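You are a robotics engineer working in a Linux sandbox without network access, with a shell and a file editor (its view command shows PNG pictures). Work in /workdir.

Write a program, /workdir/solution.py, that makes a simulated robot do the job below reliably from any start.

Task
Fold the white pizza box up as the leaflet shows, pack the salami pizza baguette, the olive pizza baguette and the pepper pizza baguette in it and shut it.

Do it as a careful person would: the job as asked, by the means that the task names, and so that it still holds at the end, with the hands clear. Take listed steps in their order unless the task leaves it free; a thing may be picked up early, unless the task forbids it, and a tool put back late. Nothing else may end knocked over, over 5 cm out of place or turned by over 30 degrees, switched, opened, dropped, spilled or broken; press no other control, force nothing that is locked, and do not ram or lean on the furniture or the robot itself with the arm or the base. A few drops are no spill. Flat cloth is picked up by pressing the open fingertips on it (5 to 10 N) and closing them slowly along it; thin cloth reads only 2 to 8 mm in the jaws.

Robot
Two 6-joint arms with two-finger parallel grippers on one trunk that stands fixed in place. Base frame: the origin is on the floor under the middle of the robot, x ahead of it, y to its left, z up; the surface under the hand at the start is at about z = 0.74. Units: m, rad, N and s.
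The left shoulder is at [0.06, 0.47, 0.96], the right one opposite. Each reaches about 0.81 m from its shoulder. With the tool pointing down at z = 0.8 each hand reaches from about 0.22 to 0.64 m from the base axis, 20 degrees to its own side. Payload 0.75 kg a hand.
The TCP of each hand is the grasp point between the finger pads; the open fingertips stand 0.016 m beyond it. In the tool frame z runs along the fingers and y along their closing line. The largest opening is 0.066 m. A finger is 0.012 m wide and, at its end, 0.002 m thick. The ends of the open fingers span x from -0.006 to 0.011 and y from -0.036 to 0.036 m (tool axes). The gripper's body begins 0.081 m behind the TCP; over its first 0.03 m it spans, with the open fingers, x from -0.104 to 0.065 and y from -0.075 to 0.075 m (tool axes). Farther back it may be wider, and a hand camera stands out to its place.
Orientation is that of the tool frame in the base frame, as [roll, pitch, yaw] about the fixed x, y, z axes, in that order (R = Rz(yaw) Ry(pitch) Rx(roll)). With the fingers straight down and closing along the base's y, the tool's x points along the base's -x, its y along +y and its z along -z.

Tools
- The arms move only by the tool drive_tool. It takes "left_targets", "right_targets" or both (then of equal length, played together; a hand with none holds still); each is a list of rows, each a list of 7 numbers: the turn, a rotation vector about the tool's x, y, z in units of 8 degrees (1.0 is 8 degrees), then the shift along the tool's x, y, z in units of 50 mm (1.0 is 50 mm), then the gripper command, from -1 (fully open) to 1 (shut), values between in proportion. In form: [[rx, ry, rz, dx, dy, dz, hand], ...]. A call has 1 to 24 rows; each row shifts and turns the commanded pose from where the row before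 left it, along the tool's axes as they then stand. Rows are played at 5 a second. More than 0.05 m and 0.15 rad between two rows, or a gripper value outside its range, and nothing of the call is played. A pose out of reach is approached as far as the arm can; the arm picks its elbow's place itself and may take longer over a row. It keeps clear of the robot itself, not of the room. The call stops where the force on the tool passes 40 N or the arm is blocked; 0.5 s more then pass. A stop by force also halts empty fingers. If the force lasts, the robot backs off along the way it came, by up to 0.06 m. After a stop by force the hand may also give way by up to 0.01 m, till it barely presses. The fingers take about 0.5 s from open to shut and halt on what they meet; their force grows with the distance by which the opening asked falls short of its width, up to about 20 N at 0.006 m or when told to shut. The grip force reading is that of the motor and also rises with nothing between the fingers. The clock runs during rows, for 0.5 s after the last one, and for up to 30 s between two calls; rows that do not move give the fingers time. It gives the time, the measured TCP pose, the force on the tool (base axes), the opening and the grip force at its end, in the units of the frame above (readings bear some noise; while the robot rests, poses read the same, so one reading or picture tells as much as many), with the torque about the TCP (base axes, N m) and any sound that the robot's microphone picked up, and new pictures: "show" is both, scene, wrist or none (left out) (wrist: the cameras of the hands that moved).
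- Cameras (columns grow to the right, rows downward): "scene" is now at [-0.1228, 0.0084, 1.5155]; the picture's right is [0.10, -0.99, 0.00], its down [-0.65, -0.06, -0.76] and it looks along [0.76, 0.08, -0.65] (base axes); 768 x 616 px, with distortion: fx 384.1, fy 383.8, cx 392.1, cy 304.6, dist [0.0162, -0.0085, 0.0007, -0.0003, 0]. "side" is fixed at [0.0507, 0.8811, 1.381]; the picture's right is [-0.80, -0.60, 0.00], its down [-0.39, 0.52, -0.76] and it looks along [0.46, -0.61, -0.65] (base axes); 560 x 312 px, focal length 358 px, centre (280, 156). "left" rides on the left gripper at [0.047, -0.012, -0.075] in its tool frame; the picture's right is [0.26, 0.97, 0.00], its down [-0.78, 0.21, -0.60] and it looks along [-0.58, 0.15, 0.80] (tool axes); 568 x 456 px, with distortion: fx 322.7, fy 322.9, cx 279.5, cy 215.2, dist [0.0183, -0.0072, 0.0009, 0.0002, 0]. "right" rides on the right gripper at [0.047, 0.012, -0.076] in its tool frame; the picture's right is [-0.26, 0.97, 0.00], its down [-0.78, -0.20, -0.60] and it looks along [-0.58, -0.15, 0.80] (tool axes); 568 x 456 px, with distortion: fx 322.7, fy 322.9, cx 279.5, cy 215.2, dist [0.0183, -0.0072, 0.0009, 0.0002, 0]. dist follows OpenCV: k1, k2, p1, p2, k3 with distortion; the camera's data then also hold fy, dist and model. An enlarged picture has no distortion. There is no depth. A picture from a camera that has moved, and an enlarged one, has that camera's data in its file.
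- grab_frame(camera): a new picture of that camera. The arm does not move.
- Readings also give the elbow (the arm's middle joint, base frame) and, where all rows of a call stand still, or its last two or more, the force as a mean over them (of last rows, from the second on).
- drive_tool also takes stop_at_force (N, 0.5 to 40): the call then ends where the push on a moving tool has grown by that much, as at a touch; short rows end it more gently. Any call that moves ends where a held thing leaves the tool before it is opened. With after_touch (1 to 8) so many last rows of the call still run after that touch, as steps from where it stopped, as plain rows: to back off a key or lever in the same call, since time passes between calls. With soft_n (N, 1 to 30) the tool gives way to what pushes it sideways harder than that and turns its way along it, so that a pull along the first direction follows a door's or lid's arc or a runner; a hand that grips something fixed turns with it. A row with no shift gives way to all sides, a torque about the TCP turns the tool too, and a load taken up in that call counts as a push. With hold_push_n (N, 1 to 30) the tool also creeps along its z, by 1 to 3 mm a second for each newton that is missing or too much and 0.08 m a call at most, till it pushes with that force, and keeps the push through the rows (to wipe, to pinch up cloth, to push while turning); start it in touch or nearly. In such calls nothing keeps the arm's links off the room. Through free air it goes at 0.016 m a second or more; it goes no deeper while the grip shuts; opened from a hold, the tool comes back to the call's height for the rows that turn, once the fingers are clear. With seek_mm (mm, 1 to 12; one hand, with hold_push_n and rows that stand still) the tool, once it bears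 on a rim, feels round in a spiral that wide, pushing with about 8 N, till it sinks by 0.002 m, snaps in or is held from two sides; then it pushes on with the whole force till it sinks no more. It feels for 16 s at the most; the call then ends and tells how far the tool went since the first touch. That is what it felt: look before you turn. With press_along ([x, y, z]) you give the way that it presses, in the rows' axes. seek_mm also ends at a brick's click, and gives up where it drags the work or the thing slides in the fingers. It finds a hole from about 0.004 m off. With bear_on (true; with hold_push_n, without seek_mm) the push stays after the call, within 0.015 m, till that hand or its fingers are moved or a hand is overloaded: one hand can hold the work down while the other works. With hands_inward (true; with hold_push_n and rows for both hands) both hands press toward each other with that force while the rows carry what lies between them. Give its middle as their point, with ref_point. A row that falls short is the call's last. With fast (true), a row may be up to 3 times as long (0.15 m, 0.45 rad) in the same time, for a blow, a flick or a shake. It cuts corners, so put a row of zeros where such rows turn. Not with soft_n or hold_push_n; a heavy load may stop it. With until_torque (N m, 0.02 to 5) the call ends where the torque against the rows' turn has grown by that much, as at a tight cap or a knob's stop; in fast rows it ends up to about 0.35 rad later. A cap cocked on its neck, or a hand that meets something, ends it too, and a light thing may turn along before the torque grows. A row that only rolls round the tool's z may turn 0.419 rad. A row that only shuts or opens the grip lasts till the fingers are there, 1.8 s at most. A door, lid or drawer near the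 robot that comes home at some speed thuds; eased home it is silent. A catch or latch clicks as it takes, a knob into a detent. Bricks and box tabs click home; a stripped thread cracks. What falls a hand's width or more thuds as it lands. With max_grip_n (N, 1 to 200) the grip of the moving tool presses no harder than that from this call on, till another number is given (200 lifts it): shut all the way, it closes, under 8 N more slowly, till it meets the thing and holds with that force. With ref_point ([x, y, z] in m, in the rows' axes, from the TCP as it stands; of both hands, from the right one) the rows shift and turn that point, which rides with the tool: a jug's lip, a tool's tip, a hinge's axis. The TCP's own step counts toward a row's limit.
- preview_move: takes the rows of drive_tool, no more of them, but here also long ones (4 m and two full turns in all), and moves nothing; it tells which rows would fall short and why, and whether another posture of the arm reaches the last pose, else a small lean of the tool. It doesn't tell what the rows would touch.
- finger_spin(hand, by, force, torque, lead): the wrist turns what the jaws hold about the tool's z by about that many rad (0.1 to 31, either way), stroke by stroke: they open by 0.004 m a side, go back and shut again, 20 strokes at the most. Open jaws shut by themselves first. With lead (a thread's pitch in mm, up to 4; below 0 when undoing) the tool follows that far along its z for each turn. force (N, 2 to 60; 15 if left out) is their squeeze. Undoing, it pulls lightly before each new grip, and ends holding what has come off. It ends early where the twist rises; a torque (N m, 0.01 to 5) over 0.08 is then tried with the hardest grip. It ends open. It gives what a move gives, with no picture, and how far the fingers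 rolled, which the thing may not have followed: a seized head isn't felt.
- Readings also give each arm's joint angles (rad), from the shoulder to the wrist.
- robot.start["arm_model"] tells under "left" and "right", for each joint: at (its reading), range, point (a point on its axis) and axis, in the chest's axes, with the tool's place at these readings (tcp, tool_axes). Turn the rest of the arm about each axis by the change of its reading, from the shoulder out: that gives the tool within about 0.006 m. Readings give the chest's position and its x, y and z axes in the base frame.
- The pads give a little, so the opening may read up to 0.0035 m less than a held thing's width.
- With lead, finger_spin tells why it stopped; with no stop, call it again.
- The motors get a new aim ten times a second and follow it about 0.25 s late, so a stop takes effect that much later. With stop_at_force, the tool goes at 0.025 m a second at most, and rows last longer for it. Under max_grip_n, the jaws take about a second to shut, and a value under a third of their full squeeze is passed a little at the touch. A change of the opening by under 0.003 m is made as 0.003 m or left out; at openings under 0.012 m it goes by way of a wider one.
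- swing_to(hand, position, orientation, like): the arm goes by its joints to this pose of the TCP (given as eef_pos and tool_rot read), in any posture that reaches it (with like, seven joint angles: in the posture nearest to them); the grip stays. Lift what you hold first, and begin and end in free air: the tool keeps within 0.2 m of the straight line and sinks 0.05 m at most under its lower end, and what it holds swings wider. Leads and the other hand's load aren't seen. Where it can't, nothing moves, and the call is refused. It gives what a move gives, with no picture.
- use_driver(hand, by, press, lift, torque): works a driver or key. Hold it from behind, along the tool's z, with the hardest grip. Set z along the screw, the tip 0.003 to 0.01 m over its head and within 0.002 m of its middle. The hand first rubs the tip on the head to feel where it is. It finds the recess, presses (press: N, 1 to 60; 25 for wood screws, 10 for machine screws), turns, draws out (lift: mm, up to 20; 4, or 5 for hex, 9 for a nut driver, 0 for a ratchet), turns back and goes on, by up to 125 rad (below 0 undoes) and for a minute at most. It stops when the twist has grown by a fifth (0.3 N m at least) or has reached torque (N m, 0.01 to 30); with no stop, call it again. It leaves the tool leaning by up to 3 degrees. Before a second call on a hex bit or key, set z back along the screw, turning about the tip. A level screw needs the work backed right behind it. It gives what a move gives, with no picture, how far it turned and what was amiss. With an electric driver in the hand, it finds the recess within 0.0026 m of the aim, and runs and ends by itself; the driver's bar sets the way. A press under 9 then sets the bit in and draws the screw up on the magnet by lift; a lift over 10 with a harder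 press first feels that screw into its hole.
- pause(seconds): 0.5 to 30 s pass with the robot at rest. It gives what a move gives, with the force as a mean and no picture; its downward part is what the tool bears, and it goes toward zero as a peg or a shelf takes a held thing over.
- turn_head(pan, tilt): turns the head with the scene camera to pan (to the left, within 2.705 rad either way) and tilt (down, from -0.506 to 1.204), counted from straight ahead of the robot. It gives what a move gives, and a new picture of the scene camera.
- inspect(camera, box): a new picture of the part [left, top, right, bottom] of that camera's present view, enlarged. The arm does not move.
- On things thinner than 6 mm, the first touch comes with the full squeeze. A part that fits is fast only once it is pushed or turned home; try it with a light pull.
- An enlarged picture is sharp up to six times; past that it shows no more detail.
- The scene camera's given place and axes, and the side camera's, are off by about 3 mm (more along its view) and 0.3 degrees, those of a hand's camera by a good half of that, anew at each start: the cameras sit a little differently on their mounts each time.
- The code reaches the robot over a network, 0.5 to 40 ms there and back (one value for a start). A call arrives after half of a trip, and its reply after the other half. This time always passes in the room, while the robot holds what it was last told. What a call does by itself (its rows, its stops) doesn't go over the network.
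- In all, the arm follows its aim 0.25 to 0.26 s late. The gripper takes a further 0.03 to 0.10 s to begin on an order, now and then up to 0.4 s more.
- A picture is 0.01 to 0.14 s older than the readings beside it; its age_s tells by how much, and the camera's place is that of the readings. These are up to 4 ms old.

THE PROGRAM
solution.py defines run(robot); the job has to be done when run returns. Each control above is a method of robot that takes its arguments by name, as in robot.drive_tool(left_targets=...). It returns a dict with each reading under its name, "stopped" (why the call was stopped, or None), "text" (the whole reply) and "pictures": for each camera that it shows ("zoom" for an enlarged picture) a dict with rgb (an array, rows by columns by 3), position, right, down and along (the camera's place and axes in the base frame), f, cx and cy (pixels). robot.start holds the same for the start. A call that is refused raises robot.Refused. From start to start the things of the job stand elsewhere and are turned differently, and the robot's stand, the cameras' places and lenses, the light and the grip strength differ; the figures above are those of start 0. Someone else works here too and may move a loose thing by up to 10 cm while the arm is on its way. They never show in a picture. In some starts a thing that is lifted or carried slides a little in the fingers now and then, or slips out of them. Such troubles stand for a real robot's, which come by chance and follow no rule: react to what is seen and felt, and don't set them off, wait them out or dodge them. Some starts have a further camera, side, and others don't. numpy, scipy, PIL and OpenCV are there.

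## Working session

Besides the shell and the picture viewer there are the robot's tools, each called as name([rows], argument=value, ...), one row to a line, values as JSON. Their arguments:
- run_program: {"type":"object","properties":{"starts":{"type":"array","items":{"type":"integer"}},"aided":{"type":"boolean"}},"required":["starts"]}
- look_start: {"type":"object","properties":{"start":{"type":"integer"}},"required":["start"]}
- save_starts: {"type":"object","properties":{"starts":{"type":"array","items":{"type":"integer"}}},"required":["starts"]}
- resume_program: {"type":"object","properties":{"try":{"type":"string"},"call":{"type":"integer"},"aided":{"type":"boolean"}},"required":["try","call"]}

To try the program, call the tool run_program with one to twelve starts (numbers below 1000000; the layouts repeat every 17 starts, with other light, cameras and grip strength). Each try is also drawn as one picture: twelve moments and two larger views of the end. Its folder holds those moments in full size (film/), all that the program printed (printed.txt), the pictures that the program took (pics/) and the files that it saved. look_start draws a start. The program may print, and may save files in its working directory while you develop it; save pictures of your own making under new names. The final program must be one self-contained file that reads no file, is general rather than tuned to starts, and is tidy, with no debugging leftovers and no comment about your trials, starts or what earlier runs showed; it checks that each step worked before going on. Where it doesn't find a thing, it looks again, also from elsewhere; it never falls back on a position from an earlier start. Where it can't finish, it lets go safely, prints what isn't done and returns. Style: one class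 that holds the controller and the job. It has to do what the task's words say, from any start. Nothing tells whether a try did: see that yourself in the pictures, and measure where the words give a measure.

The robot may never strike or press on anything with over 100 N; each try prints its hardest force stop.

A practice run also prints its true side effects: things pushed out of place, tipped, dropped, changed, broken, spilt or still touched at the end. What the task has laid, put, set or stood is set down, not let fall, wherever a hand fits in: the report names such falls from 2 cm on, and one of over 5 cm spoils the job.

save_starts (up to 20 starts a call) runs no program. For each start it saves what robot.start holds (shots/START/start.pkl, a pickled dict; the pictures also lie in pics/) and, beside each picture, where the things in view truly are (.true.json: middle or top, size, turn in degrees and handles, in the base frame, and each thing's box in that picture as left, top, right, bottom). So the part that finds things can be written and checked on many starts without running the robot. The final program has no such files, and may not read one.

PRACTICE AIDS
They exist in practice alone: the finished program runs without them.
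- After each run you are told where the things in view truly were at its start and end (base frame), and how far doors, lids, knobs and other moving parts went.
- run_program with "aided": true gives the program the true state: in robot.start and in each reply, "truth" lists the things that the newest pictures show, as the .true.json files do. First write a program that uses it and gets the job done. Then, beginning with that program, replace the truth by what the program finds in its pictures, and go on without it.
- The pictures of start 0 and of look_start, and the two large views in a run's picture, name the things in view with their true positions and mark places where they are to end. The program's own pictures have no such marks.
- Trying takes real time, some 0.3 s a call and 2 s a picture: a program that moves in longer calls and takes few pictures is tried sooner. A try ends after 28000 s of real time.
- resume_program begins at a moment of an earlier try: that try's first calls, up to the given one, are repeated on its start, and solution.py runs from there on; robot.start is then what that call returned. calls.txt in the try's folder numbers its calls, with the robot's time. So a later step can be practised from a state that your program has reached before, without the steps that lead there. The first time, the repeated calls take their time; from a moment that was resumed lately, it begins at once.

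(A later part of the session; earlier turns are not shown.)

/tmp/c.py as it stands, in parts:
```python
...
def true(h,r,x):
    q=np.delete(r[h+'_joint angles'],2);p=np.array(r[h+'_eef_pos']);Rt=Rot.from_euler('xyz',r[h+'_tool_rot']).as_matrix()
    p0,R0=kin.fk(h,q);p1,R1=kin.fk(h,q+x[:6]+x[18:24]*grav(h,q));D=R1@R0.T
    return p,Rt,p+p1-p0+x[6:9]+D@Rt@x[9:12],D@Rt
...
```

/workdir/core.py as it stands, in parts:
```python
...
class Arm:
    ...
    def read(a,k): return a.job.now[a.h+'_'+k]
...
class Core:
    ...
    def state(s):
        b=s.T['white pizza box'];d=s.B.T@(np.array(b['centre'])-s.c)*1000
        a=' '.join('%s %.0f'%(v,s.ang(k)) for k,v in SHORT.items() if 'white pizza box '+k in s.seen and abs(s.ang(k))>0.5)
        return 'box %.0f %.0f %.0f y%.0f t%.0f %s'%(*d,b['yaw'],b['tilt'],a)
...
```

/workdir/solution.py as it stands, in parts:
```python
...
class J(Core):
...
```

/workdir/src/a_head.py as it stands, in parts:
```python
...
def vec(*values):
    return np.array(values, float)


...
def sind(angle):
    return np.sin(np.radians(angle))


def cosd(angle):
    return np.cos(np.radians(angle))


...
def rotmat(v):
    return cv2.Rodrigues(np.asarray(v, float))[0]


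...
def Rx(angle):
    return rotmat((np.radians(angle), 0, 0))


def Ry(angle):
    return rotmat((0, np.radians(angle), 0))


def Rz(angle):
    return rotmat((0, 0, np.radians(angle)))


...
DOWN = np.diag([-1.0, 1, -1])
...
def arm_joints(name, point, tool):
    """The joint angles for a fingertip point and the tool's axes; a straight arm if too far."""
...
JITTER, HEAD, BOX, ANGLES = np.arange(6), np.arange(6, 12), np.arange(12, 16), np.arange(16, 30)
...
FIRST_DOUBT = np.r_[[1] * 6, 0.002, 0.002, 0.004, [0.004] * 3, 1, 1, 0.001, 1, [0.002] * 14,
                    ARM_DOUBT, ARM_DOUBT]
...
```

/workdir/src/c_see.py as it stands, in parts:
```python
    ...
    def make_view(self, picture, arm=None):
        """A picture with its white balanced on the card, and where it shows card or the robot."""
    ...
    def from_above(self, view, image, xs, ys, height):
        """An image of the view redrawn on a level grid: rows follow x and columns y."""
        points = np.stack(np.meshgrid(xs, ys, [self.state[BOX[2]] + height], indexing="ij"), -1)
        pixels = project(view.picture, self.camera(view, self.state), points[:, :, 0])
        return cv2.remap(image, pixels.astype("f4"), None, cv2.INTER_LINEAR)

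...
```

```bash
cd /workdir; cat boxm.py | head -80; cat /tmp/v.py; cat /tmp/v2.py; cat last.sh; cat dry.py; cat solution.py
```

```text
import numpy as np, cv2
from scipy.spatial.transform import Rotation as Rot
T=0.003
def mirror(half): return half+[(-x,y) for x,y in half[::-1]]
def flipx(p): return [(-x,y) for x,y in p[::-1]]
SIDE=[(.1065,-.1045),(.156,-.1045),(.156,.1045),(.1065,.1045)]
FEAR=[(.110,-.164),(.1445,-.164),(.1545,-.1445),(.1545,-.1033),(.110,-.1033)]
BEAR=[(.110,.1033),(.1545,.1033),(.1545,.140),(.1445,.1595),(.110,.1595)]
WING=[(.1015,.1625),(.110,.164),(.121,.172),(.131,.184),(.1433,.206),(.1433,.3365),(.1015,.352)]
# name: parent, pivot, axis, outline (counter-clockwise seen from the inside face)
PANELS={
 'bottom':(None,None,None,mirror([(.1065,-.1065),(.1065,.1065)])),
 'right side':('bottom',(.1065,0),(0,-1),SIDE),
 'left side':('bottom',(-.1065,0),(0,1),flipx(SIDE)),
 'right front ear':('right side',(0,-.1033),(-1,0),FEAR),
 'left front ear':('left side',(0,-.1033),(-1,0),flipx(FEAR)),
 'right back ear':('right side',(0,.1033),(1,0),BEAR),
 'left back ear':('left side',(0,.1033),(1,0),flipx(BEAR)),
 'front wall':('bottom',(0,-.1065),(-1,0),mirror([(.108,-.1567),(.108,-.1065)])),
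 'wall top':('front wall',(0,-.1557),(-1,0),mirror([(.1035,-.1626),(.1035,-.1557)])),
 'inner wall':('wall top',(0,-.1626),(-1,0),mirror([(.043,-.2105),(.045,-.2135),(.077,-.2135),(.079,-.2105),(.101,-.2105),(.1035,-.1626)])),
 'back wall':('bottom',(0,.1065),(1,0),mirror([(.107,.1065),(.107,.1559)])),
 'lid':('back wall',(0,.1559),(1,0),mirror([(.103,.1559),(.103,.359)])),
 'right lid wing':('lid',(.1015,0),(0,-1),WING),
 'left lid wing':('lid',(-.1015,0),(0,1),flipx(WING)),
 'lid flap':('lid',(0,.3575),(1,0),mirror([(.0965,.3575),(.086,.3995)])),
}
SLOTS=[[(.0415,-.1025),(.078,-.1025),(.078,-.0985),(.0415,-.0985)]];SLOTS.append(flipx(SLOTS[0]))
def panel_frames(ang):
    F={}
    for n,(par,piv,ax,_) in PANELS.items():
        if par is None: F[n]=(np.eye(3),np.array([0,0,T/2]));continue
        R0,t0=F[par];R=Rot.from_rotvec(np.r_[ax,0]*np.radians(ang.get(n,0))).as_matrix();p=np.r_[piv,0]
        F[n]=(R0@R,t0+R0@(p-R@p))
    return F
def flat_outline(step=0.004):
    pts=[];nrm=[]
    polys=[np.array(v[3]) for v in PANELS.values()]
    def inside(p): return any(cv2.pointPolygonTest((q*1e4).astype('f4'),tuple((p*1e4).astype(float)),False)>=0 for q in polys)
    for poly,hole in [(q,0) for q in polys]+[(np.array(s)[::-1],1) for s in SLOTS]:
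        for a,b in zip(poly,np.roll(poly,-1,0)):
            L=np.linalg.norm(b-a);t=(b-a)/L;n=np.array([t[1],-t[0]]);k=max(1,int(L/step))
            if L<0.005: continue
            for s in (np.arange(k)+.5)/k:
                p=a+(b-a)*s
                if hole or not inside(p+n*0.001): pts.append(np.r_[p,T]);nrm.append(np.r_[n,0])
    return np.array(pts),np.array(nrm)
def cam_pose(pic): return np.array(pic['position'],float),np.array([pic['right'],pic['down'],pic['along']],float).T
def project(pic,P,pose=None):
    c,R=pose if pose is not None else cam_pose(pic)
    d=(np.asarray(P)-c)@R;z=np.maximum(d[...,2],1e-3);x,y=d[...,0]/z,d[...,1]/z
    if pic.get('dist') is not None:
        k1,k2,p1,p2,k3=pic['dist'];r=np.minimum(x*x+y*y,2.0);g=1+k1*r+k2*r*r+k3*r**3
        x,y=x*g+2*p1*x*y+p2*(r+2*x*x),y*g+p1*(r+2*y*y)+2*p2*x*y
    return np.stack([pic['cx']+pic['f']*x,pic['cy']+pic.get('fy',pic['f'])*y],-1)
def true_box(T_):
    c=np.array(T_['white pizza box']['centre']);A=[];B=[]
    P={'left side':(-.1065,0),'right side':(.1065,0),'front wall':(0,-.1065),'back wall':(0,.1065)}
    A=[(0,0)];B=[c[:2]]
    for n,p in P.items():
        if 'white pizza box '+n in T_: A.append(p);B.append(T_['white pizza box '+n]['pivot'][:2])
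    A=np.array(A);B=np.array(B);a=A-A.mean(0);b=B-B.mean(0)
    yaw=np.arctan2((a[:,0]*b[:,1]-a[:,1]*b[:,0]).sum(),(a*b).sum()) if len(A)>2 else np.radians(T_['white pizza box']['yaw'])
    R=Rot.from_euler('z',yaw).as_matrix()
    return np.r_[B.mean(0)-R[:2,:2]@A.mean(0),0.74],R
import sys;sys.path.insert(0,'/workdir')
import pickle,glob,time
exec(open('/workdir/src/a_head.py').read()+'class J:\n'+open('/workdir/src/c_see.py').read())
np.set_printoptions(precision=1,suppress=True,linewidth=190)
def joints(s,arm): 
    r=s.now;R=Rotation.from_euler('xyz',r[arm.name+'_tool_rot']).as_matrix();return arm_joints(arm.name,np.array(r[arm.name+'_eef_pos'])+R@TIP,R)
J.joints=joints
_r=J.refine
def refine(s,*a):
    o=_r(s,*a);s.share=o[2];return o
J.refine=refine
def tip(s,v,x):
    m=ARM[v.arm.name];return arm_frames(v.arm.name,v.q+x[m[:6]]+x[JITTER])[0]+x[m[6:9]]
for f in sorted(glob.glob('/workdir/runs/061*/cal.pkl')):
    T,c,B,out,am=pickle.load(open(f,'rb'));d={o[0]:o for o in out}
    s=J();s.state=np.zeros(60);s.state[BOX]=(.48,.2,.74,0);s.doubt=np.diag(FIRST_DOUBT**2);s.unseen=set();s.random=np.random.default_rng(0)
    t=time.time();ok=s.fit_box(s.make_view(d['zoom'][3]),0.2);print(f.split('/')[-2],ok,'%.2f'%s.share,(s.state[BOX[:3]]-c)*1000,'%.1f'%(np.degrees(s.state[15])-heading(B[:,0])),'t %.1f'%(time.time()-t),end=' | ')
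    for tag,h,r,pic in out:
        if h:
            s.now=r;v=s.make_view(pic,SimpleNamespace(name=h));s.state[JITTER]=0;p=tip(s,v,s.state);t=time.time();ok=s.fit_hand(v)
            print(tag,'%.2f'%s.share,'%.1f'%(np.linalg.norm(tip(s,v,s.state)-p)*1000),end='; ')
    print('t %.1f'%(time.time()-t),(s.state[BOX[:3]]-c)*1000,np.degrees(s.state[30:36]),'mount',s.state[39:42]*1000,np.sqrt(np.diag(s.doubt))[39:42]*1000,np.sqrt(np.diag(s.doubt))[54:57]*1000)
exec(open('/tmp/v.py').read().split('for f in sorted')[0])
for i in range(17):
    st=pickle.load(open('/workdir/shots/%d/start.pkl'%i,'rb'))
    s=J();s.state=np.zeros(60);s.state[BOX]=(.48,.2,.74,0);s.doubt=np.diag(FIRST_DOUBT**2);s.unseen=set();s.random=np.random.default_rng(0)
    v=s.make_view(st['pictures']['scene']);ok=s.fit_box(v,0.25);s.measure_table(v);y=s.state[13]
    print(i,ok,'%.2f'%s.share,s.state[BOX[:2]]*1000,'%.0f'%np.degrees(s.state[15]),'edge %.3f free %.3f %.3f len %.3f'%(s.edge,*s.free,s.free[1]-s.free[0]))
for f in sorted(glob.glob('/workdir/runs/061*/cal.pkl')):
    T,c,B,out,am=pickle.load(open(f,'rb'));d={o[0]:o for o in out}
    s=J();s.state=np.zeros(60);s.state[BOX]=(.48,.2,.74,0);s.doubt=np.diag(FIRST_DOUBT**2);s.unseen=set()
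    v=s.make_view(d['zoom'][3]);ok=s.fit_box(v,0.25);s.measure_table(v)
    print(f[18:26],ok,'%.2f'%s.share,s.state[BOX[:2]]*1000,'edge %.3f free %.3f %.3f len %.3f'%(s.edge,*s.free,s.free[1]-s.free[0]))
#!/bin/bash
# usage: last.sh [cols] [scale] [first pic] [count]
R=$(ls -d runs/*/ | sort -t/ -k2 -n | tail -1); echo $R
python3 - $R <<'PY'
import sys,re
R=sys.argv[1];calls=[(float(l.split()[1]),l.split()[0]) for l in open(R+'calls.txt') if l[0].isdigit()]
for l in open(R+'log.txt'):
    m=re.match(r'== .* at ([\d.]+)',l)
    if m: l=l.rstrip()+' call '+str([c for t,c in calls if abs(t-float(m[1]))<0.06])+'\n'
    print(re.sub(r' +',' ',l),end='')
PY
P=$(ls $R/pics/*.png | grep -v /000_ | grep -v scene | tail -n +${3:-1} | head -${4:-12})
[ -n "$P" ] && python3 montage.py m1.png ${1:-4} ${2:-0.6} $P
"""dry run of solution.py on a perfect robot (truth frozen): python3 dry.py [state pickle | start number]"""
import sys,pickle,os,numpy as np,kin,importlib,glob
from scipy.spatial.transform import Rotation as Rot
import body,traceback
worst={}
class Fake:
    class Refused(Exception): pass
    def __init__(s,arg):
        if arg.isdigit():
            s.start=pickle.load(open('/workdir/shots/%s/start.pkl'%arg,'rb'));import json
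            s.start['truth']=[t for f in glob.glob('/workdir/shots/%s/pics/*.true.json'%arg) for t in (lambda j:j if isinstance(j,list) else j['things'])(json.load(open(f)))]
            s.p={h:(np.array(s.start[h+'_eef_pos']),Rot.from_euler('xyz',s.start[h+'_tool_rot']).as_matrix()) for h in('left','right')};s.w={'left':.066,'right':.066};s.t=0;s.truth=s.start['truth']
        else:
            d,l,r,done=pickle.load(open(arg,'rb'));t,a,b=map(float,arg.split('state_')[1][:-4].split('_'))
            s.p={'left':l['sent'],'right':r['sent']};s.w={'left':l['w'],'right':r['w']};s.t=t;s.truth=list(d['T'].values());s.start=s.reply();s.start['left_eef_pos'][0]=a;s.start['right_eef_pos'][1]=b
    def reply(s):
        r={'time_s':s.t,'text':'','stopped':None,'truth':s.truth,'pictures':{}}
        for h,(p,R) in s.p.items():
            q=kin.ik(h,p,R);q=np.zeros(6) if q is None else q
            r.update({h+'_eef_pos':list(p),h+'_tool_rot':list(Rot.from_matrix(R).as_euler('xyz')),h+'_grip_width':max(s.w[h],0.002),h+'_gripper_force':20,h+'_contact_force':[0,0,0],h+'_torque':[0,0,0],h+'_joint angles':list(np.insert(q,2,0))})
        return r
    def drive_tool(s,left_targets=None,right_targets=None,**k):
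        for i in range(len(left_targets or right_targets)):
          for h,rows in(('left',left_targets),('right',right_targets)):
            for r in (rows or [])[i:i+1]:
                p,R=s.p[h];s.p[h]=(p+R@np.array(r[3:6])*.05,R@Rot.from_rotvec(np.radians(8)*np.array(r[:3])).as_matrix());s.w[h]=(1-r[6])*.033
          s.check()
        s.t+=.5+.2*len(left_targets or right_targets);return s.reply()
    def check(s):
        C={h:body.cloud(h,*s.p[h],s.w[h]) for h in s.p};B=np.vstack([C[h][0] for h in C]);A=np.vstack([np.vstack(c) for c in C.values()])
        v={'hands':body.gap(C['left'],C['right']),'table':np.where(B[:,0]>0.27,B[:,2]-.74,1).min(),'platform':np.hypot(np.maximum(A[:,0]-.16,0),np.maximum(A[:,2]-.833,0)).min()}
        t=[t for t in s.truth if t['name']=='baking tray']
        if t: d=np.abs(A[:,:2]-t[0]['centre'][:2]);v['tray']=np.where((d[:,0]<.13)&(d[:,1]<.105),A[:,2]-np.where((d[:,0]<.115)&(d[:,1]<.085),.766,.753),1).min()
        st=[f.name for f in traceback.extract_stack() if f.filename.endswith('solution.py')][1:3]
        for k,x in v.items():
            if x<0.025: worst[(*st,k)]=min(worst.get((*st,k),1),x)
    def __getattr__(s,n): return lambda **k:s.reply()
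import core
core.lagmodel=lambda q,way:np.zeros(6);core.Arm.calib=lambda *a,**k:None;core.Core.zoom=lambda *a,**k:None;core.Core.grab=lambda *a,**k:None
_box=core.Core.box
core.Core.box=lambda s:_box(s) if not s.B[1,0] else None
lo,hi={},{}
_solve=core.Arm.solve
def solve(a,p,R,check=True):
    q=_solve(a,p,R,check)
    if check: lo[a.h]=np.minimum(lo.get(a.h,q),q);hi[a.h]=np.maximum(hi.get(a.h,q),q)
    return q
core.Arm.solve=solve
arg=sys.argv[1]
if not arg.isdigit() and not arg.endswith('.pkl'):
    run,t=arg.split(':');arg=glob.glob('/workdir/runs/%s*/state_%s*.pkl'%(run,t))[0]
FAKE=dict(x.split('=') for x in sys.argv[2:])
_ang=core.Core.ang
core.Core.ang=lambda s,n:float(FAKE[core.SHORT[n]]) if core.SHORT[n] in FAKE else _ang(s,n)
os.makedirs('/tmp/dry',exist_ok=True);os.chdir('/tmp/dry')
import solution
solution.run(Fake(arg))
L=open('log.txt').read()
if 'Traceback' in L: print(L[L.index('Traceback'):])
print([l.split()[1] for l in L.split('\n') if l.startswith('==')])
for h in lo: print(h,np.degrees(lo[h]).round(),np.degrees(hi[h]).round())
print(*['%s %.0f;'%('/'.join(k),v*1000) for k,v in worst.items()])
import sys; sys.path.insert(0,'/workdir')
from core import *
import pickle
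Q0=Rz(-90)@DOWN;Q1=Rz(90)@DOWN
class J(Core):
    def shot(s,a,P,Q,tag):
        try: a.free(P,upright(s,a.h,P,Q),0.06,tries=0)
        except Abort as e: s.log('skip',tag,e);return
        r=s.take(s.r.grab_frame(camera=a.h));s.out.append((tag,a.h,{k:v for k,v in s.now.items() if k not in('pictures','truth')},r['pictures'][a.h]))
    def run(s):
        s.out=[];s.box();L,R=s.L,s.R
        L.free(s.B.T@(V(0.30,0.62,1.06)-s.c),s.B.T@Q0,tries=0);R.free(s.B.T@(V(0.3,-0.45,1.02)-s.c),s.B.T@Q1,tries=0)
        s.head(float(np.arctan2(s.c[1]+0.05,s.c[0]+0.13)),0.9);s.box();s.out.append(('scene',None,None,s.cam['scene']))
        s.out.append(('zoom',None,None,s.zoom((0,0.09,0),150)))
        for i,(P,Q) in enumerate([((0,0.1,0.16),Q0),((-0.1,0.05,0.07),Ry(-20)@Q0),((-0.1,0.05,0.07),Ry(40)@Q0),((0.1,0.05,0.07),Q0),((0.08,0.05,0.07),Ry(-50)@Q0),((0,-0.1,0.08),Q1),((0.04,-0.1,0.08),DOWN),((0,0.25,0.1),DOWN),((0,0.36,0.06),Rx(-45)@Ry(-22)@DOWN)]): s.shot(L,P,Q,'L%d'%i)
        L.free(s.B.T@(V(0.30,0.62,1.06)-s.c),s.B.T@Q0,via=[((0,0.3,0.2),DOWN,None)],tries=0)
        for i,(P,Q) in enumerate([((-0.05,-0.2,0.15),lean(s,'right',(0,-0.2,0),38)),((-0.1,-0.125,0.06),Rx(52)@Q1),((0,-0.19,0.06),lean(s,'right',(0,-0.2,0),38)),((-0.03,-0.05,0.07),lean(s,'right',(0,-0.2,0),40)),((-0.04,-0.1,0.08),Rx(27)@Q1)]): s.shot(R,P,Q,'R%d'%i)
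        s.head(float(np.arctan2(s.c[1]+0.05,s.c[0]+0.13)),0.9)
        s.out.append(('zoom2',None,None,s.zoom((0,0.09,0),150)))
        pickle.dump((s.T,s.c,s.B,s.out,s.r.start['arm_model']),open('cal.pkl','wb'))
def run(robot): main(J,robot)
```

View /workdir/start0/pics/000_scene.png

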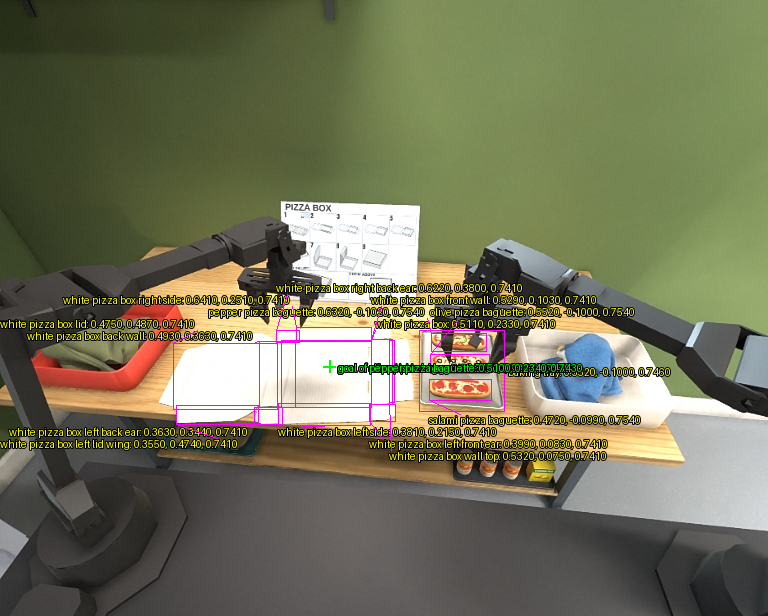

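```bash
cd /workdir; cat > /tmp/b.py <<'E'
exec(open('/workdir/src/a_head.py').read())
import json,glob
np.set_printoptions(precision=3,suppress=True,linewidth=190)
for i in range(17):
    T={t['name']:t for f in glob.glob('/workdir/shots/%s/pics/*.true.json'%i) for t in (lambda j:j if isinstance(j,list) else j['things'])(json.load(open(f)))}
    if i==0: print(list(T)[14:],T['baking tray'],T['salami pizza baguette'])
    o=[]
    for n in('salami','olive','pepper'):
        t=T.get(n+' pizza baguette')
        if not t: o.append('-');continue
        c=np.array(t['centre']);c[2]=0.748;y=t['yaw']%180
        r=None
        for dx in np.arange(0,0.1,0.005):
            R=Rx(0)@rotmat(-vec(cosd(y),sind(y),0)*np.radians(3))@Rz(y)@Ry(-27)@DOWN
            p=c-vec(dx,0,0)-0.005*vec(cosd(y),sind(y),0)
            q=arm_joints('right',p,R)
            if np.degrees(q[1])<66: r=dx;break
        o.append('%s %.3f %.3f y%.0f need %s'%(n[0],c[0],c[1],y,r))
    t=T.get('baking tray');print(i,'tray yaw %.0f'%(t['yaw']%180),*o,sep=' | ')
E
python3 /tmp/b.py; ls runs/060*/pics | tail -30
```

```text
['white pizza box wall top', 'baking tray'] {'name': 'baking tray', 'centre': [0.552, -0.1, 0.746], 'size': [0.2, 0.25, 0.012], 'yaw': -89.0, 'tilt': 0, 'foot_top_z': [0.74, 0.752]} {'name': 'salami pizza baguette', 'centre': [0.472, -0.099, 0.754], 'size': [0.15, 0.05, 0.02], 'yaw': -87.0, 'tilt': 0, 'foot_top_z': [0.744, 0.764]}
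0 | tray yaw 91 | s 0.472 -0.099 y93 need 0.0 | o 0.552 -0.100 y91 need 0.0 | p 0.632 -0.102 y89 need 0.04
1 | tray yaw 90 | s 0.351 -0.031 y92 need 0.0 | o 0.431 -0.033 y90 need 0.0 | p 0.511 -0.035 y88 need 0.0
2 | tray yaw 85 | s 0.536 -0.107 y87 need 0.0 | o 0.456 -0.097 y85 need 0.0 | p 0.377 -0.086 y83 need 0.0
3 | tray yaw 83 | s 0.436 -0.161 y85 need 0.0 | o 0.515 -0.174 y83 need 0.0 | p 0.594 -0.187 y81 need 0.0
4 | tray yaw 91 | s 0.416 -0.107 y93 need 0.0 | o 0.496 -0.108 y91 need 0.0 | p 0.576 -0.110 y89 need 0.0
5 | tray yaw 90 | s 0.466 -0.117 y92 need 0.0 | o 0.546 -0.120 y90 need 0.0 | p 0.626 -0.123 y88 need 0.025
6 | tray yaw 90 | s 0.414 -0.111 y92 need 0.0 | o 0.494 -0.113 y90 need 0.0 | p 0.574 -0.116 y88 need 0.0
7 | tray yaw 84 | s 0.427 -0.048 y86 need 0.0 | o 0.507 -0.059 y84 need 0.0 | p 0.586 -0.070 y82 need 0.0
8 | tray yaw 92 | s 0.404 -0.127 y94 need 0.0 | o 0.484 -0.128 y92 need 0.0 | p 0.564 -0.129 y90 need 0.0
9 | tray yaw 89 | s 0.534 -0.117 y91 need 0.0 | o 0.454 -0.112 y89 need 0.0 | p 0.374 -0.108 y87 need 0.0
10 | tray yaw 101 | s 0.556 -0.006 y103 need 0.05 | o 0.477 -0.018 y101 need 0.0 | p 0.398 -0.029 y99 need 0.0
11 | tray yaw 88 | s 0.573 -0.129 y90 need 0.0 | o 0.493 -0.123 y88 need 0.0 | p 0.413 -0.117 y86 need 0.0
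12 | tray yaw 96 | s 0.438 -0.314 y98 need 0.0 | o 0.518 -0.308 y96 need 0.0 | p 0.598 -0.303 y94 need 0.0
13 | tray yaw 96 | s 0.413 -0.077 y98 need 0.0 | o 0.493 -0.071 y96 need 0.0 | p 0.573 -0.065 y94 need 0.01
14 | tray yaw 92 | s 0.441 -0.216 y94 need 0.0 | o 0.521 -0.216 y92 need 0.0 | p 0.601 -0.216 y90 need 0.0
15 | tray yaw 93 | s 0.464 -0.072 y95 need 0.0 | o 0.544 -0.071 y93 need 0.0 | p 0.624 -0.070 y91 need 0.055
291_zoom.json
291_zoom.png
309_zoom.json
309_zoom.png
334_zoom.json
334_zoom.png
407_zoom.json
407_zoom.png
421_zoom.json
421_zoom.png
434_zoom.json
434_zoom.png
436_zoom.json
436_zoom.png
439_zoom.json
439_zoom.png
442_zoom.json
442_zoom.png
448_zoom.json
448_zoom.pngTraceback (most recent call last):
  File "/tmp/b.py", line 19, in <module>
    t=T.get('baking tray');print(i,'tray yaw %.0f'%(t['yaw']%180),*o,sep=' | ')
                                                    ~^^^^^^^
TypeError: 'NoneType' object is not subscriptable
```

```bash
cd /workdir; cat > /tmp/b2.py <<'E'
exec(open('/tmp/v.py').read().split('for f in sorted')[0])
out=[]
for i in (0,10,12,15,2,7):
    st=pickle.load(open('/workdir/shots/%d/start.pkl'%i,'rb'))
    s=J();s.state=np.zeros(60);s.state[BOX]=(.48,.2,.74,0);s.doubt=np.diag(FIRST_DOUBT**2);s.unseen=set();s.random=np.random.default_rng(0)
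    v=s.make_view(st['pictures']['scene'])
    im=s.from_above(v,st['pictures']['scene']['rgb'],np.arange(0.8,0.2,-0.002),np.arange(0.95,-0.6,-0.002),0)
    out.append(im)
cv2.imwrite('/workdir/m1.png',np.vstack([np.hstack(out[i:i+2]) for i in (0,2,4)])[...,::-1])
E
python3 /tmp/b2.py; ls runs/060*/pics | head -30 | tr '\n' ' '; ls runs/059*/pics | tr '\n' ' '
```

```text
291_zoom.json 291_zoom.png 309_zoom.json 309_zoom.png 334_zoom.json 334_zoom.png 407_zoom.json 407_zoom.png 421_zoom.json 421_zoom.png 434_zoom.json 434_zoom.png 436_zoom.json 436_zoom.png 439_zoom.json 439_zoom.png 442_zoom.json 442_zoom.png 448_zoom.json 448_zoom.png 411_zoom.json 411_zoom.png 426_zoom.json 426_zoom.png 433_zoom.json 433_zoom.png 435_zoom.json 435_zoom.png 
```

View /workdir/m1.png

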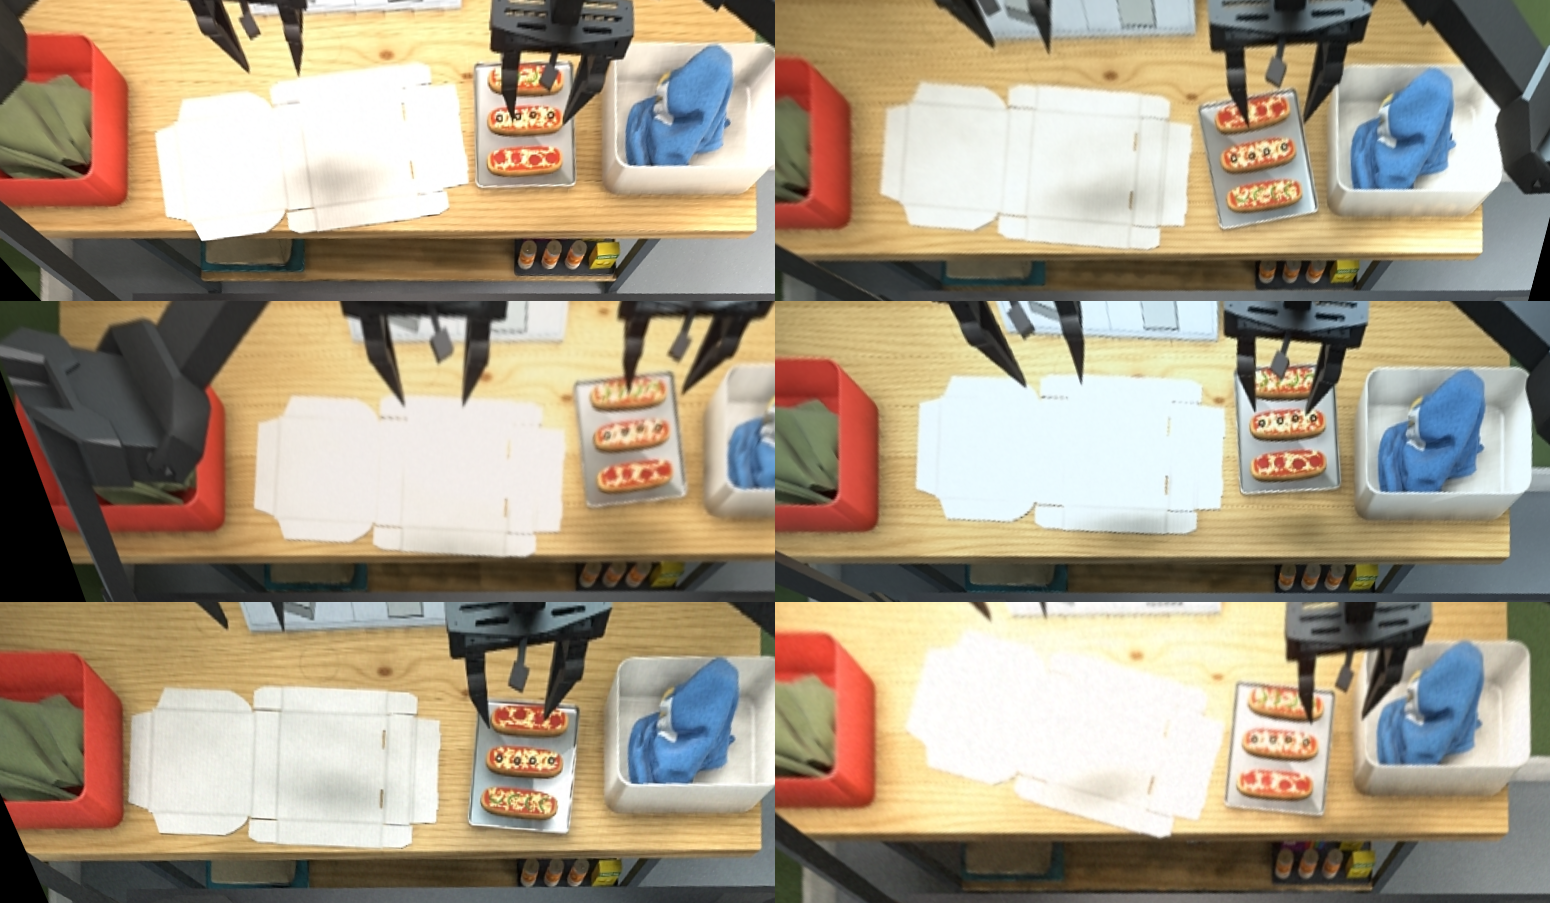

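```bash
cd /workdir; df -h . | tail -1; for r in 043 048; do echo "--- $r"; grep -v 'text: *$' runs/${r}*/log.txt | sed -E 's/ +/ /g; s/\[ /[/g; s/ \]/]/g' | cut -c1-215 | tail -32; done
```

```text
/dev/vda        252G  2.1G   80G   3% /
--- 043
resume (0.059999999999997555, '/workdir/runs/042_start2/state_309.9_0.4067_0.0885.pkl')
beside | t 321 y- [129.4 -152. 31.3] y+ [129.4 -152. 31.3] w 0.0 gf 17.9 e [-0.8 0.4 -0.9] F [-3. 0.7 -3.1] | box 0 0 1 y-3 t0 LS 84 RS 83 LF -1 RF 1 RB 80
swept | t 325 y- [74. -100.1 36.4] y+ [74. -100.1 36.4] w 0.0 gf 18.1 e [-3.2 -8.4 4.2] F [-10.6 -1. 6.6] | box -14 3 1 y1 t0 LS 84 RS 92 LF -1 RF 145 LB 80 RB 80
held | t 345 y- [77.3 -97.8 36.1] y+ [77.3 -97.8 36.1] w 0.0 gf 17.8 e [0.1 -6.1 3.9] F [-2.8 -2. 6.1] | box -14 3 1 y1 t0 LS 84 RS 91 LF -1 RF 154 LB 80 RB 80
let go | t 348 y- [78.8 -88.3 89.6] y+ [78.8 -88.3 89.6] w 0.0 gf 18.5 e [-1.2 -0.8 -2.6] F [12.3 -3.5 -3.4] | box -14 3 1 y1 t0 LS 84 RS 84 LF -1 RF 92 LB 80 RB 80
beside | t 356 y- [-128.2 -153.1 31.7] y+ [-128.2 -153.1 31.7] w 0.0 gf 18.3 e [1.2 -0.7 -0.4] F [6.4 -4.7 -4.8] | box 0 -0 1 y1 t0 LS 84 RS 84 LF -1 RF 92 LB 80 RB 80
swept | t 360 y- [-74.8 -96.5 37.1] y+ [-74.8 -96.5 37.1] w 0.0 gf 18.2 e [1.4 -4.8 4.9] F [6.6 -8.1 -0.2] | box 6 2 1 y-1 t0 LS 92 RS 83 LF 141 RF 92 LB 80 RB 80
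held | t 380 y- [-73.9 -92.4 37.3] y+ [-73.9 -92.4 37.3] w 0.0 gf 18.3 e [2.3 -0.7 5.1] F [1. -1.2 -1.] | box 6 2 1 y-1 t0 LS 91 RS 83 LF 144 RF 92 LB 80 RB 80
let go | t 383 y- [-77.8 -86.7 92.2] y+ [-77.8 -86.7 92.2] w 0.0 gf 17.9 e [1.2 0.8 0.] F [7.1 -5.4 -4.8] | box 6 2 1 y-1 t0 LS 85 RS 83 LF 86 RF 92 LB 80 RB 80
== frontears done at 383.2
pinched | t 399 y- [-108.7 35.2 27.7] y+ [-110.7 35.2 27.5] w 2.0 gf 23.1 e [-0.7 0.2 0.7] F [-1.1 0.4 0.] | box 1 -5 2 y-2 t0 LS 84 LF 86 RF 92 LB 80 RB 80
lifted | t 401 y- [-100.3 36.4 86.4] y+ [-102.3 36.4 86.2] w 2.0 gf 22.4 e [-1.3 1.4 -0.6] F [-1.7 -1.3 -7.1] | box 7 -4 36 y-1 t14 LS 71 LF 86 RF 92 LB 80 RB 80
under | t 404 y- [-72.2 -196. 8.6] y+ [-72.2 -196. 8.6] w 0.0 gf 17.7 e [2.8 -1.5 -0.4] F [-0.2 -15.2 -3.1] | box 9 7 33 y0 t15 LS 70 LF 86 RF 92 LB 80 RB 80 FW 2 BW -1
lowered | t 406 y- [-106.6 36.3 27.3] y+ [-108.6 36.3 27.1] w 2.0 gf 22.6 e [1.3 1.3 2.3] F [1.3 3.3 11.] | box 4 -2 2 y-1 t0 LS 83 LF 86 RF 92 LB 80 RB 80 FW 24 WT 11 IW 10
raised | t 408 y- [-85.7 -165.5 58.4] y+ [-85.7 -165.5 58.4] w 0.0 gf 17.8 e [-10.7 6.7 -5.3] F [6. 10.6 -6.5] | box 5 -1 3 y0 t1 LS 83 RS 83 LF 86 RF 92 LB 80 RB 80 FW 48 WT 7 IW 6 BW 1
raised | t 411 y- [-83.9 -105.8 87.4] y+ [-83.9 -105.8 87.4] w 0.0 gf 18.0 e [-8.9 5.7 -2.1] F [3.4 2.4 -5.2] | box 6 2 1 y0 t0 LS 83 RS 83 LF 91 RF 91 LB 80 RB 80 FW 91 WT 8 IW 6
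== rise done at 410.6
over | t 412 y- [-86.2 -77.5 91.9] y+ [-86.2 -77.5 91.9] w 0.0 gf 18.4 e [-11.2 9.9 7.] F [-8. -16. 3.5] | box 1 0 1 y1 t0 LS 83 RS 83 LF 106 RF 106 LB 80 RB 80 FW 92 WT 26 IW 13
over | t 414 y- [-85.5 -62.6 74.5] y+ [-85.5 -62.6 74.5] w 0.0 gf 18.5 e [-10.5 8.8 8.] F [-6.1 -17.9 4.8] | box 1 0 1 y1 t0 LS 83 RS 83 LF 108 RF 108 LB 80 RB 80 FW 92 WT 53 IW 13
over | t 415 y- [-84. -55.6 62.3] y+ [-84. -55.6 62.3] w 0.0 gf 17.9 e [-9. 14.7 19.8] F [-1.4 -2.3 11.9] | box 1 0 1 y1 t0 LS 83 RS 83 LF 109 RF 108 LB 80 RB 80 FW 92 WT 61 IW 23
== over done at 415.2
--- 048
resume (0.12000000000002634, '/workdir/runs/047_start2/state_436.5_0.5137_0.0548.pkl')
rock -10 | t 438 y- [46.8 -113.1 26.5] y+ [47. -92.9 22.6] w 20.6 gf 23.0 e [1.9 -4.7 13.3] F [12.2 -11.8 1.9] | box 1 -4 6 y1 t2 LS 89 RS 89 LF 92 LB 80 RB 80 FW 91 WT 81 IW 84 BW 2
None
rock 3 | t 440 y- [46.2 -102.8 17.6] y+ [46.1 -94.4 17.7] w 8.4 gf 18.3 e [1.2 -0.9 4.4] F [-14.5 13. 3.4] | box -1 6 2 y1 t0 LS 88 RS 88 LF 90 LB 80 RB 80 FW 90 WT 70 IW 110 BW -1
None
 text: heard: click, click
rock -10 | t 441 y- [50.5 -107.7 22.4] y+ [50.5 -97.8 20.6] w 10.1 gf 21.9 e [5.5 1.1 9.2] F [14. -10. -0.2] | box 2 1 4 y2 t1 LS 89 RS 89 LF 90 LB 80 RB 80 FW 90 WT 80 IW 101 BW 1
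None
rock 3 | t 443 y- [45.9 -107.4 17.] y+ [45.8 -98.9 17.1] w 8.5 gf 18.6 e [0.8 -0.2 3.9] F [-14.4 12.5 0.9] | box -1 1 2 y1 t0 LS 89 RS 89 LF 90 LB 80 RB 80 FW 90 WT 80 IW 101 BW -1
None
rock -10 | t 445 y- [48.1 -109.2 23.5] y+ [48.1 -99.5 21.7] w 9.9 gf 21.7 e [3.1 -0.5 10.4] F [12.4 -11. 0.3] | box 1 -0 5 y1 t2 LS 89 RS 89 LF 90 LB 80 RB 80 FW 90 WT 80 IW 100 BW 2
None
rock 3 | t 447 y- [45.9 -108. 16.7] y+ [45.8 -99.5 16.8] w 8.5 gf 18.8 e [0.8 -0.7 3.6] F [-15. 13.6 0.9] | box -1 1 3 y1 t1 LS 89 RS 89 LF 90 LB 80 RB 80 FW 90 WT 80 IW 100 BW -1
None
rock -10 | t 448 y- [48.1 -109.8 23.4] y+ [48.2 -100. 21.6] w 9.9 gf 21.6 e [3.1 -1.1 10.3] F [11.3 -10.1 0.6] | box 1 -1 5 y1 t2 LS 89 RS 89 LF 90 LB 80 RB 80 FW 90 WT 81 IW 100 BW 2
None
rock 3 | t 450 y- [44.9 -107.5 16.8] y+ [44.9 -99. 16.9] w 8.5 gf 18.8 e [-0.1 -0.2 3.7] F [-14.8 12.7 0.2] | box -2 1 3 y1 t1 LS 89 RS 89 LF 90 LB 80 RB 80 FW 90 WT 81 IW 100 BW -1
None
let go | t 453 y- [44.8 -124. 77.8] y+ [44.8 -84.5 78.2] w 39.5 gf 0.0 e [-0.2 -1.2 4.9] F [-1.9 2.1 -5.] | box -2 -0 2 y1 t0 LS 89 RS 89 LF 90 LB 80 RB 80 FW 90 WT 81 IW 98
== rock done at 452.7
```

```bash
cd /workdir; for r in 046 047; do echo "--- $r"; grep -v 'text: *$' runs/${r}*/log.txt | sed -E 's/ +/ /g; s/\[ /[/g; s/ \]/]/g; s/ LB 80 RB 80//; s/gf [0-9.]+ //' | cut -c1-200 | tail -22; done; python3 - <<'E'
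import json
print(json.load(open('/workdir/runs/060_start2/pics/434_zoom.json')))
from PIL import Image
print(Image.open('/workdir/runs/060_start2/pics/434_zoom.png').size)
E
```

```text
--- 046
resume (0.06000000000000172, '/workdir/runs/045_start2/state_412.7_0.3556_0.1391.pkl')
left off | t 416 y- [-100.5 55.6 92.8] y+ [-130.5 56.3 93.9] w 30.0 e [-2.4 1.6 -1.6] F [-1.4 0.6 -5.7] | box 1 -2 2 y1 t0 LS 89 RS 87 LF 90 RF 98 FW 90 WT 76 IW 13
taken | t 426 y- [46.8 -113.6 46.9] y+ [46.8 -68.3 42.4] w 45.6 e [1.8 -1.5 2.4] F [-6.7 5.9 6.3] | box -1 -0 1 y0 t0 LS 90 RS 91 LF 90 RF 97 FW 90 WT 94 IW 11
alone | t 428 y- [46.3 -114.1 46.4] y+ [46.4 -68.4 42.] w 45.9 e [1.4 -1.7 1.9] F [-1.9 2.1 5.8] | box -1 -0 1 y0 t0 LS 90 RS 91 LF 90 RF 96 FW 90 WT 95 IW 11
down | t 430 y- [47.6 -114.3 38.4] y+ [47.5 -75.9 34.5] w 38.5 e [2.6 -2.1 6.8] F [-11.6 10.7 8.4] | box 0 -4 1 y0 t0 LS 90 RS 92 LF 90 RF 94 FW 89 WT 97 IW 23
 text: stopped in row 5 (left hand): the held thing left the tool; the commanded pose is now the measured one
down | t 432 y- [47.4 -116.9 28.3] y+ [47.4 -90.7 25.6] w 26.3 e [-0. 0. 0.] F [-1.2 1.1 4.] | box 0 -6 1 y0 t0 LS 90 RS 90 LF 90 RF 90 FW 88 WT 96 IW 54
down | t 433 y- [47.5 -113.2 27.8] y+ [47.5 -94.3 25.9] w 19.0 e [2.5 -2.7 9.2] F [-13.2 10.3 4.9] | box -1 -3 1 y1 t0 LS 90 RS 90 LF 90 RF 90 FW 89 WT 96 IW 63
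squeezed | t 435 y- [48. -113.5 27.7] y+ [48. -94.6 26.] w 18.9 e [3. -1.5 9.7] F [-15.3 11.7 7.9] | box 0 -4 1 y1 t0 LS 90 RS 90 LF 90 RF 90 FW 89 WT 96 IW 63
let go | t 438 y- [44.6 -120.9 84.3] y+ [44.7 -81.1 80.8] w 39.9 e [-0.3 1.5 5.4] F [-2.3 1.5 -5.7] | box -2 -7 1 y1 t0 LS 85 RS 84 LF 87 RF 88 FW 53 WT 57 IW 33
== tuck done at 437.8
--- 047
resume (0.06000000000000172, '/workdir/runs/045_start2/state_412.7_0.3556_0.1391.pkl')
left off | t 416 y- [-100.8 55.9 93.1] y+ [-130.8 56.5 94.2] w 30.0 e [-2.7 1.9 -1.4] F [-1.3 0.5 -6.] | box 1 -2 2 y1 t0 LS 89 RS 87 LF 90 FW 90 WT 76 IW 13
taken | t 426 y- [46.8 -114.8 44.2] y+ [46.5 -61.9 40.7] w 53.1 e [1.6 -2.1 3.4] F [-0.2 1. 5.6] | box 0 -0 1 y1 t0 LS 90 RS 91 LF 90 FW 90 WT 94 IW 12
alone | t 428 y- [46.6 -115.2 43.5] y+ [46.4 -62.2 40.] w 53.1 e [1.5 -2.4 2.7] F [-0.1 1.8 6.] | box 0 -0 1 y1 t0 LS 90 RS 91 LF 90 FW 90 WT 95 IW 11
== straddle done at 428.2
down | t 430 y- [48.1 -116.5 29.5] y+ [47.9 -73.3 26.6] w 43.3 e [3. -4.3 7.] F [-3.4 2.8 6.9] | box 1 -5 1 y1 t0 LS 90 RS 92 LF 90 FW 90 WT 98 IW 28
 text: stopped in row 5 (left hand): the held thing left the tool; the commanded pose is now the measured one
down | t 432 y- [48. -114.8 19.6] y+ [48. -88.3 17.7] w 26.5 e [-0. -0. 0.] F [-11.4 8.1 0.4] | box 1 -6 1 y1 t0 LS 90 RS 92 LF 90 FW 90 WT 98 IW 55
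down | t 433 y- [45.1 -112.2 14.8] y+ [45.1 -85.5 13.2] w 26.7 e [0.1 -2.3 4.3] F [10.4 -9.5 5.7] | box -1 -3 1 y0 t0 LS 90 RS 92 LF 90 FW 90 WT 98 IW 57
squeezed | t 434 y- [47.2 -111.3 15.5] y+ [47.2 -88.5 14.3] w 22.8 e [2.2 2.6 4.9] F [-15. 12.2 5.] | box 1 -2 2 y1 t0 LS 90 RS 90 LF 90 FW 89 WT 96 IW 64
eased | t 436 y- [47.3 -113.1 24.8] y+ [47.3 -93.5 23.7] w 19.7 e [2.3 -0.7 6.3] F [-2.3 2. -4.5] | box 1 -5 6 y0 t3 LS 90 RS 89 LF 90 FW 89 WT 87 IW 77 BW 2
== tuck done at 436.5
{'position': [-0.139, 0.0329, 1.5001], 'right': [0.436, -0.9, 0.0], 'down': [-0.7051, -0.3416, -0.6215], 'along': [0.5593, 0.271, -0.7834], 'f': 1516.0, 'cx': 35.6, 'cy': 284.1, 'age_s': 0.135}
(768, 614)
```

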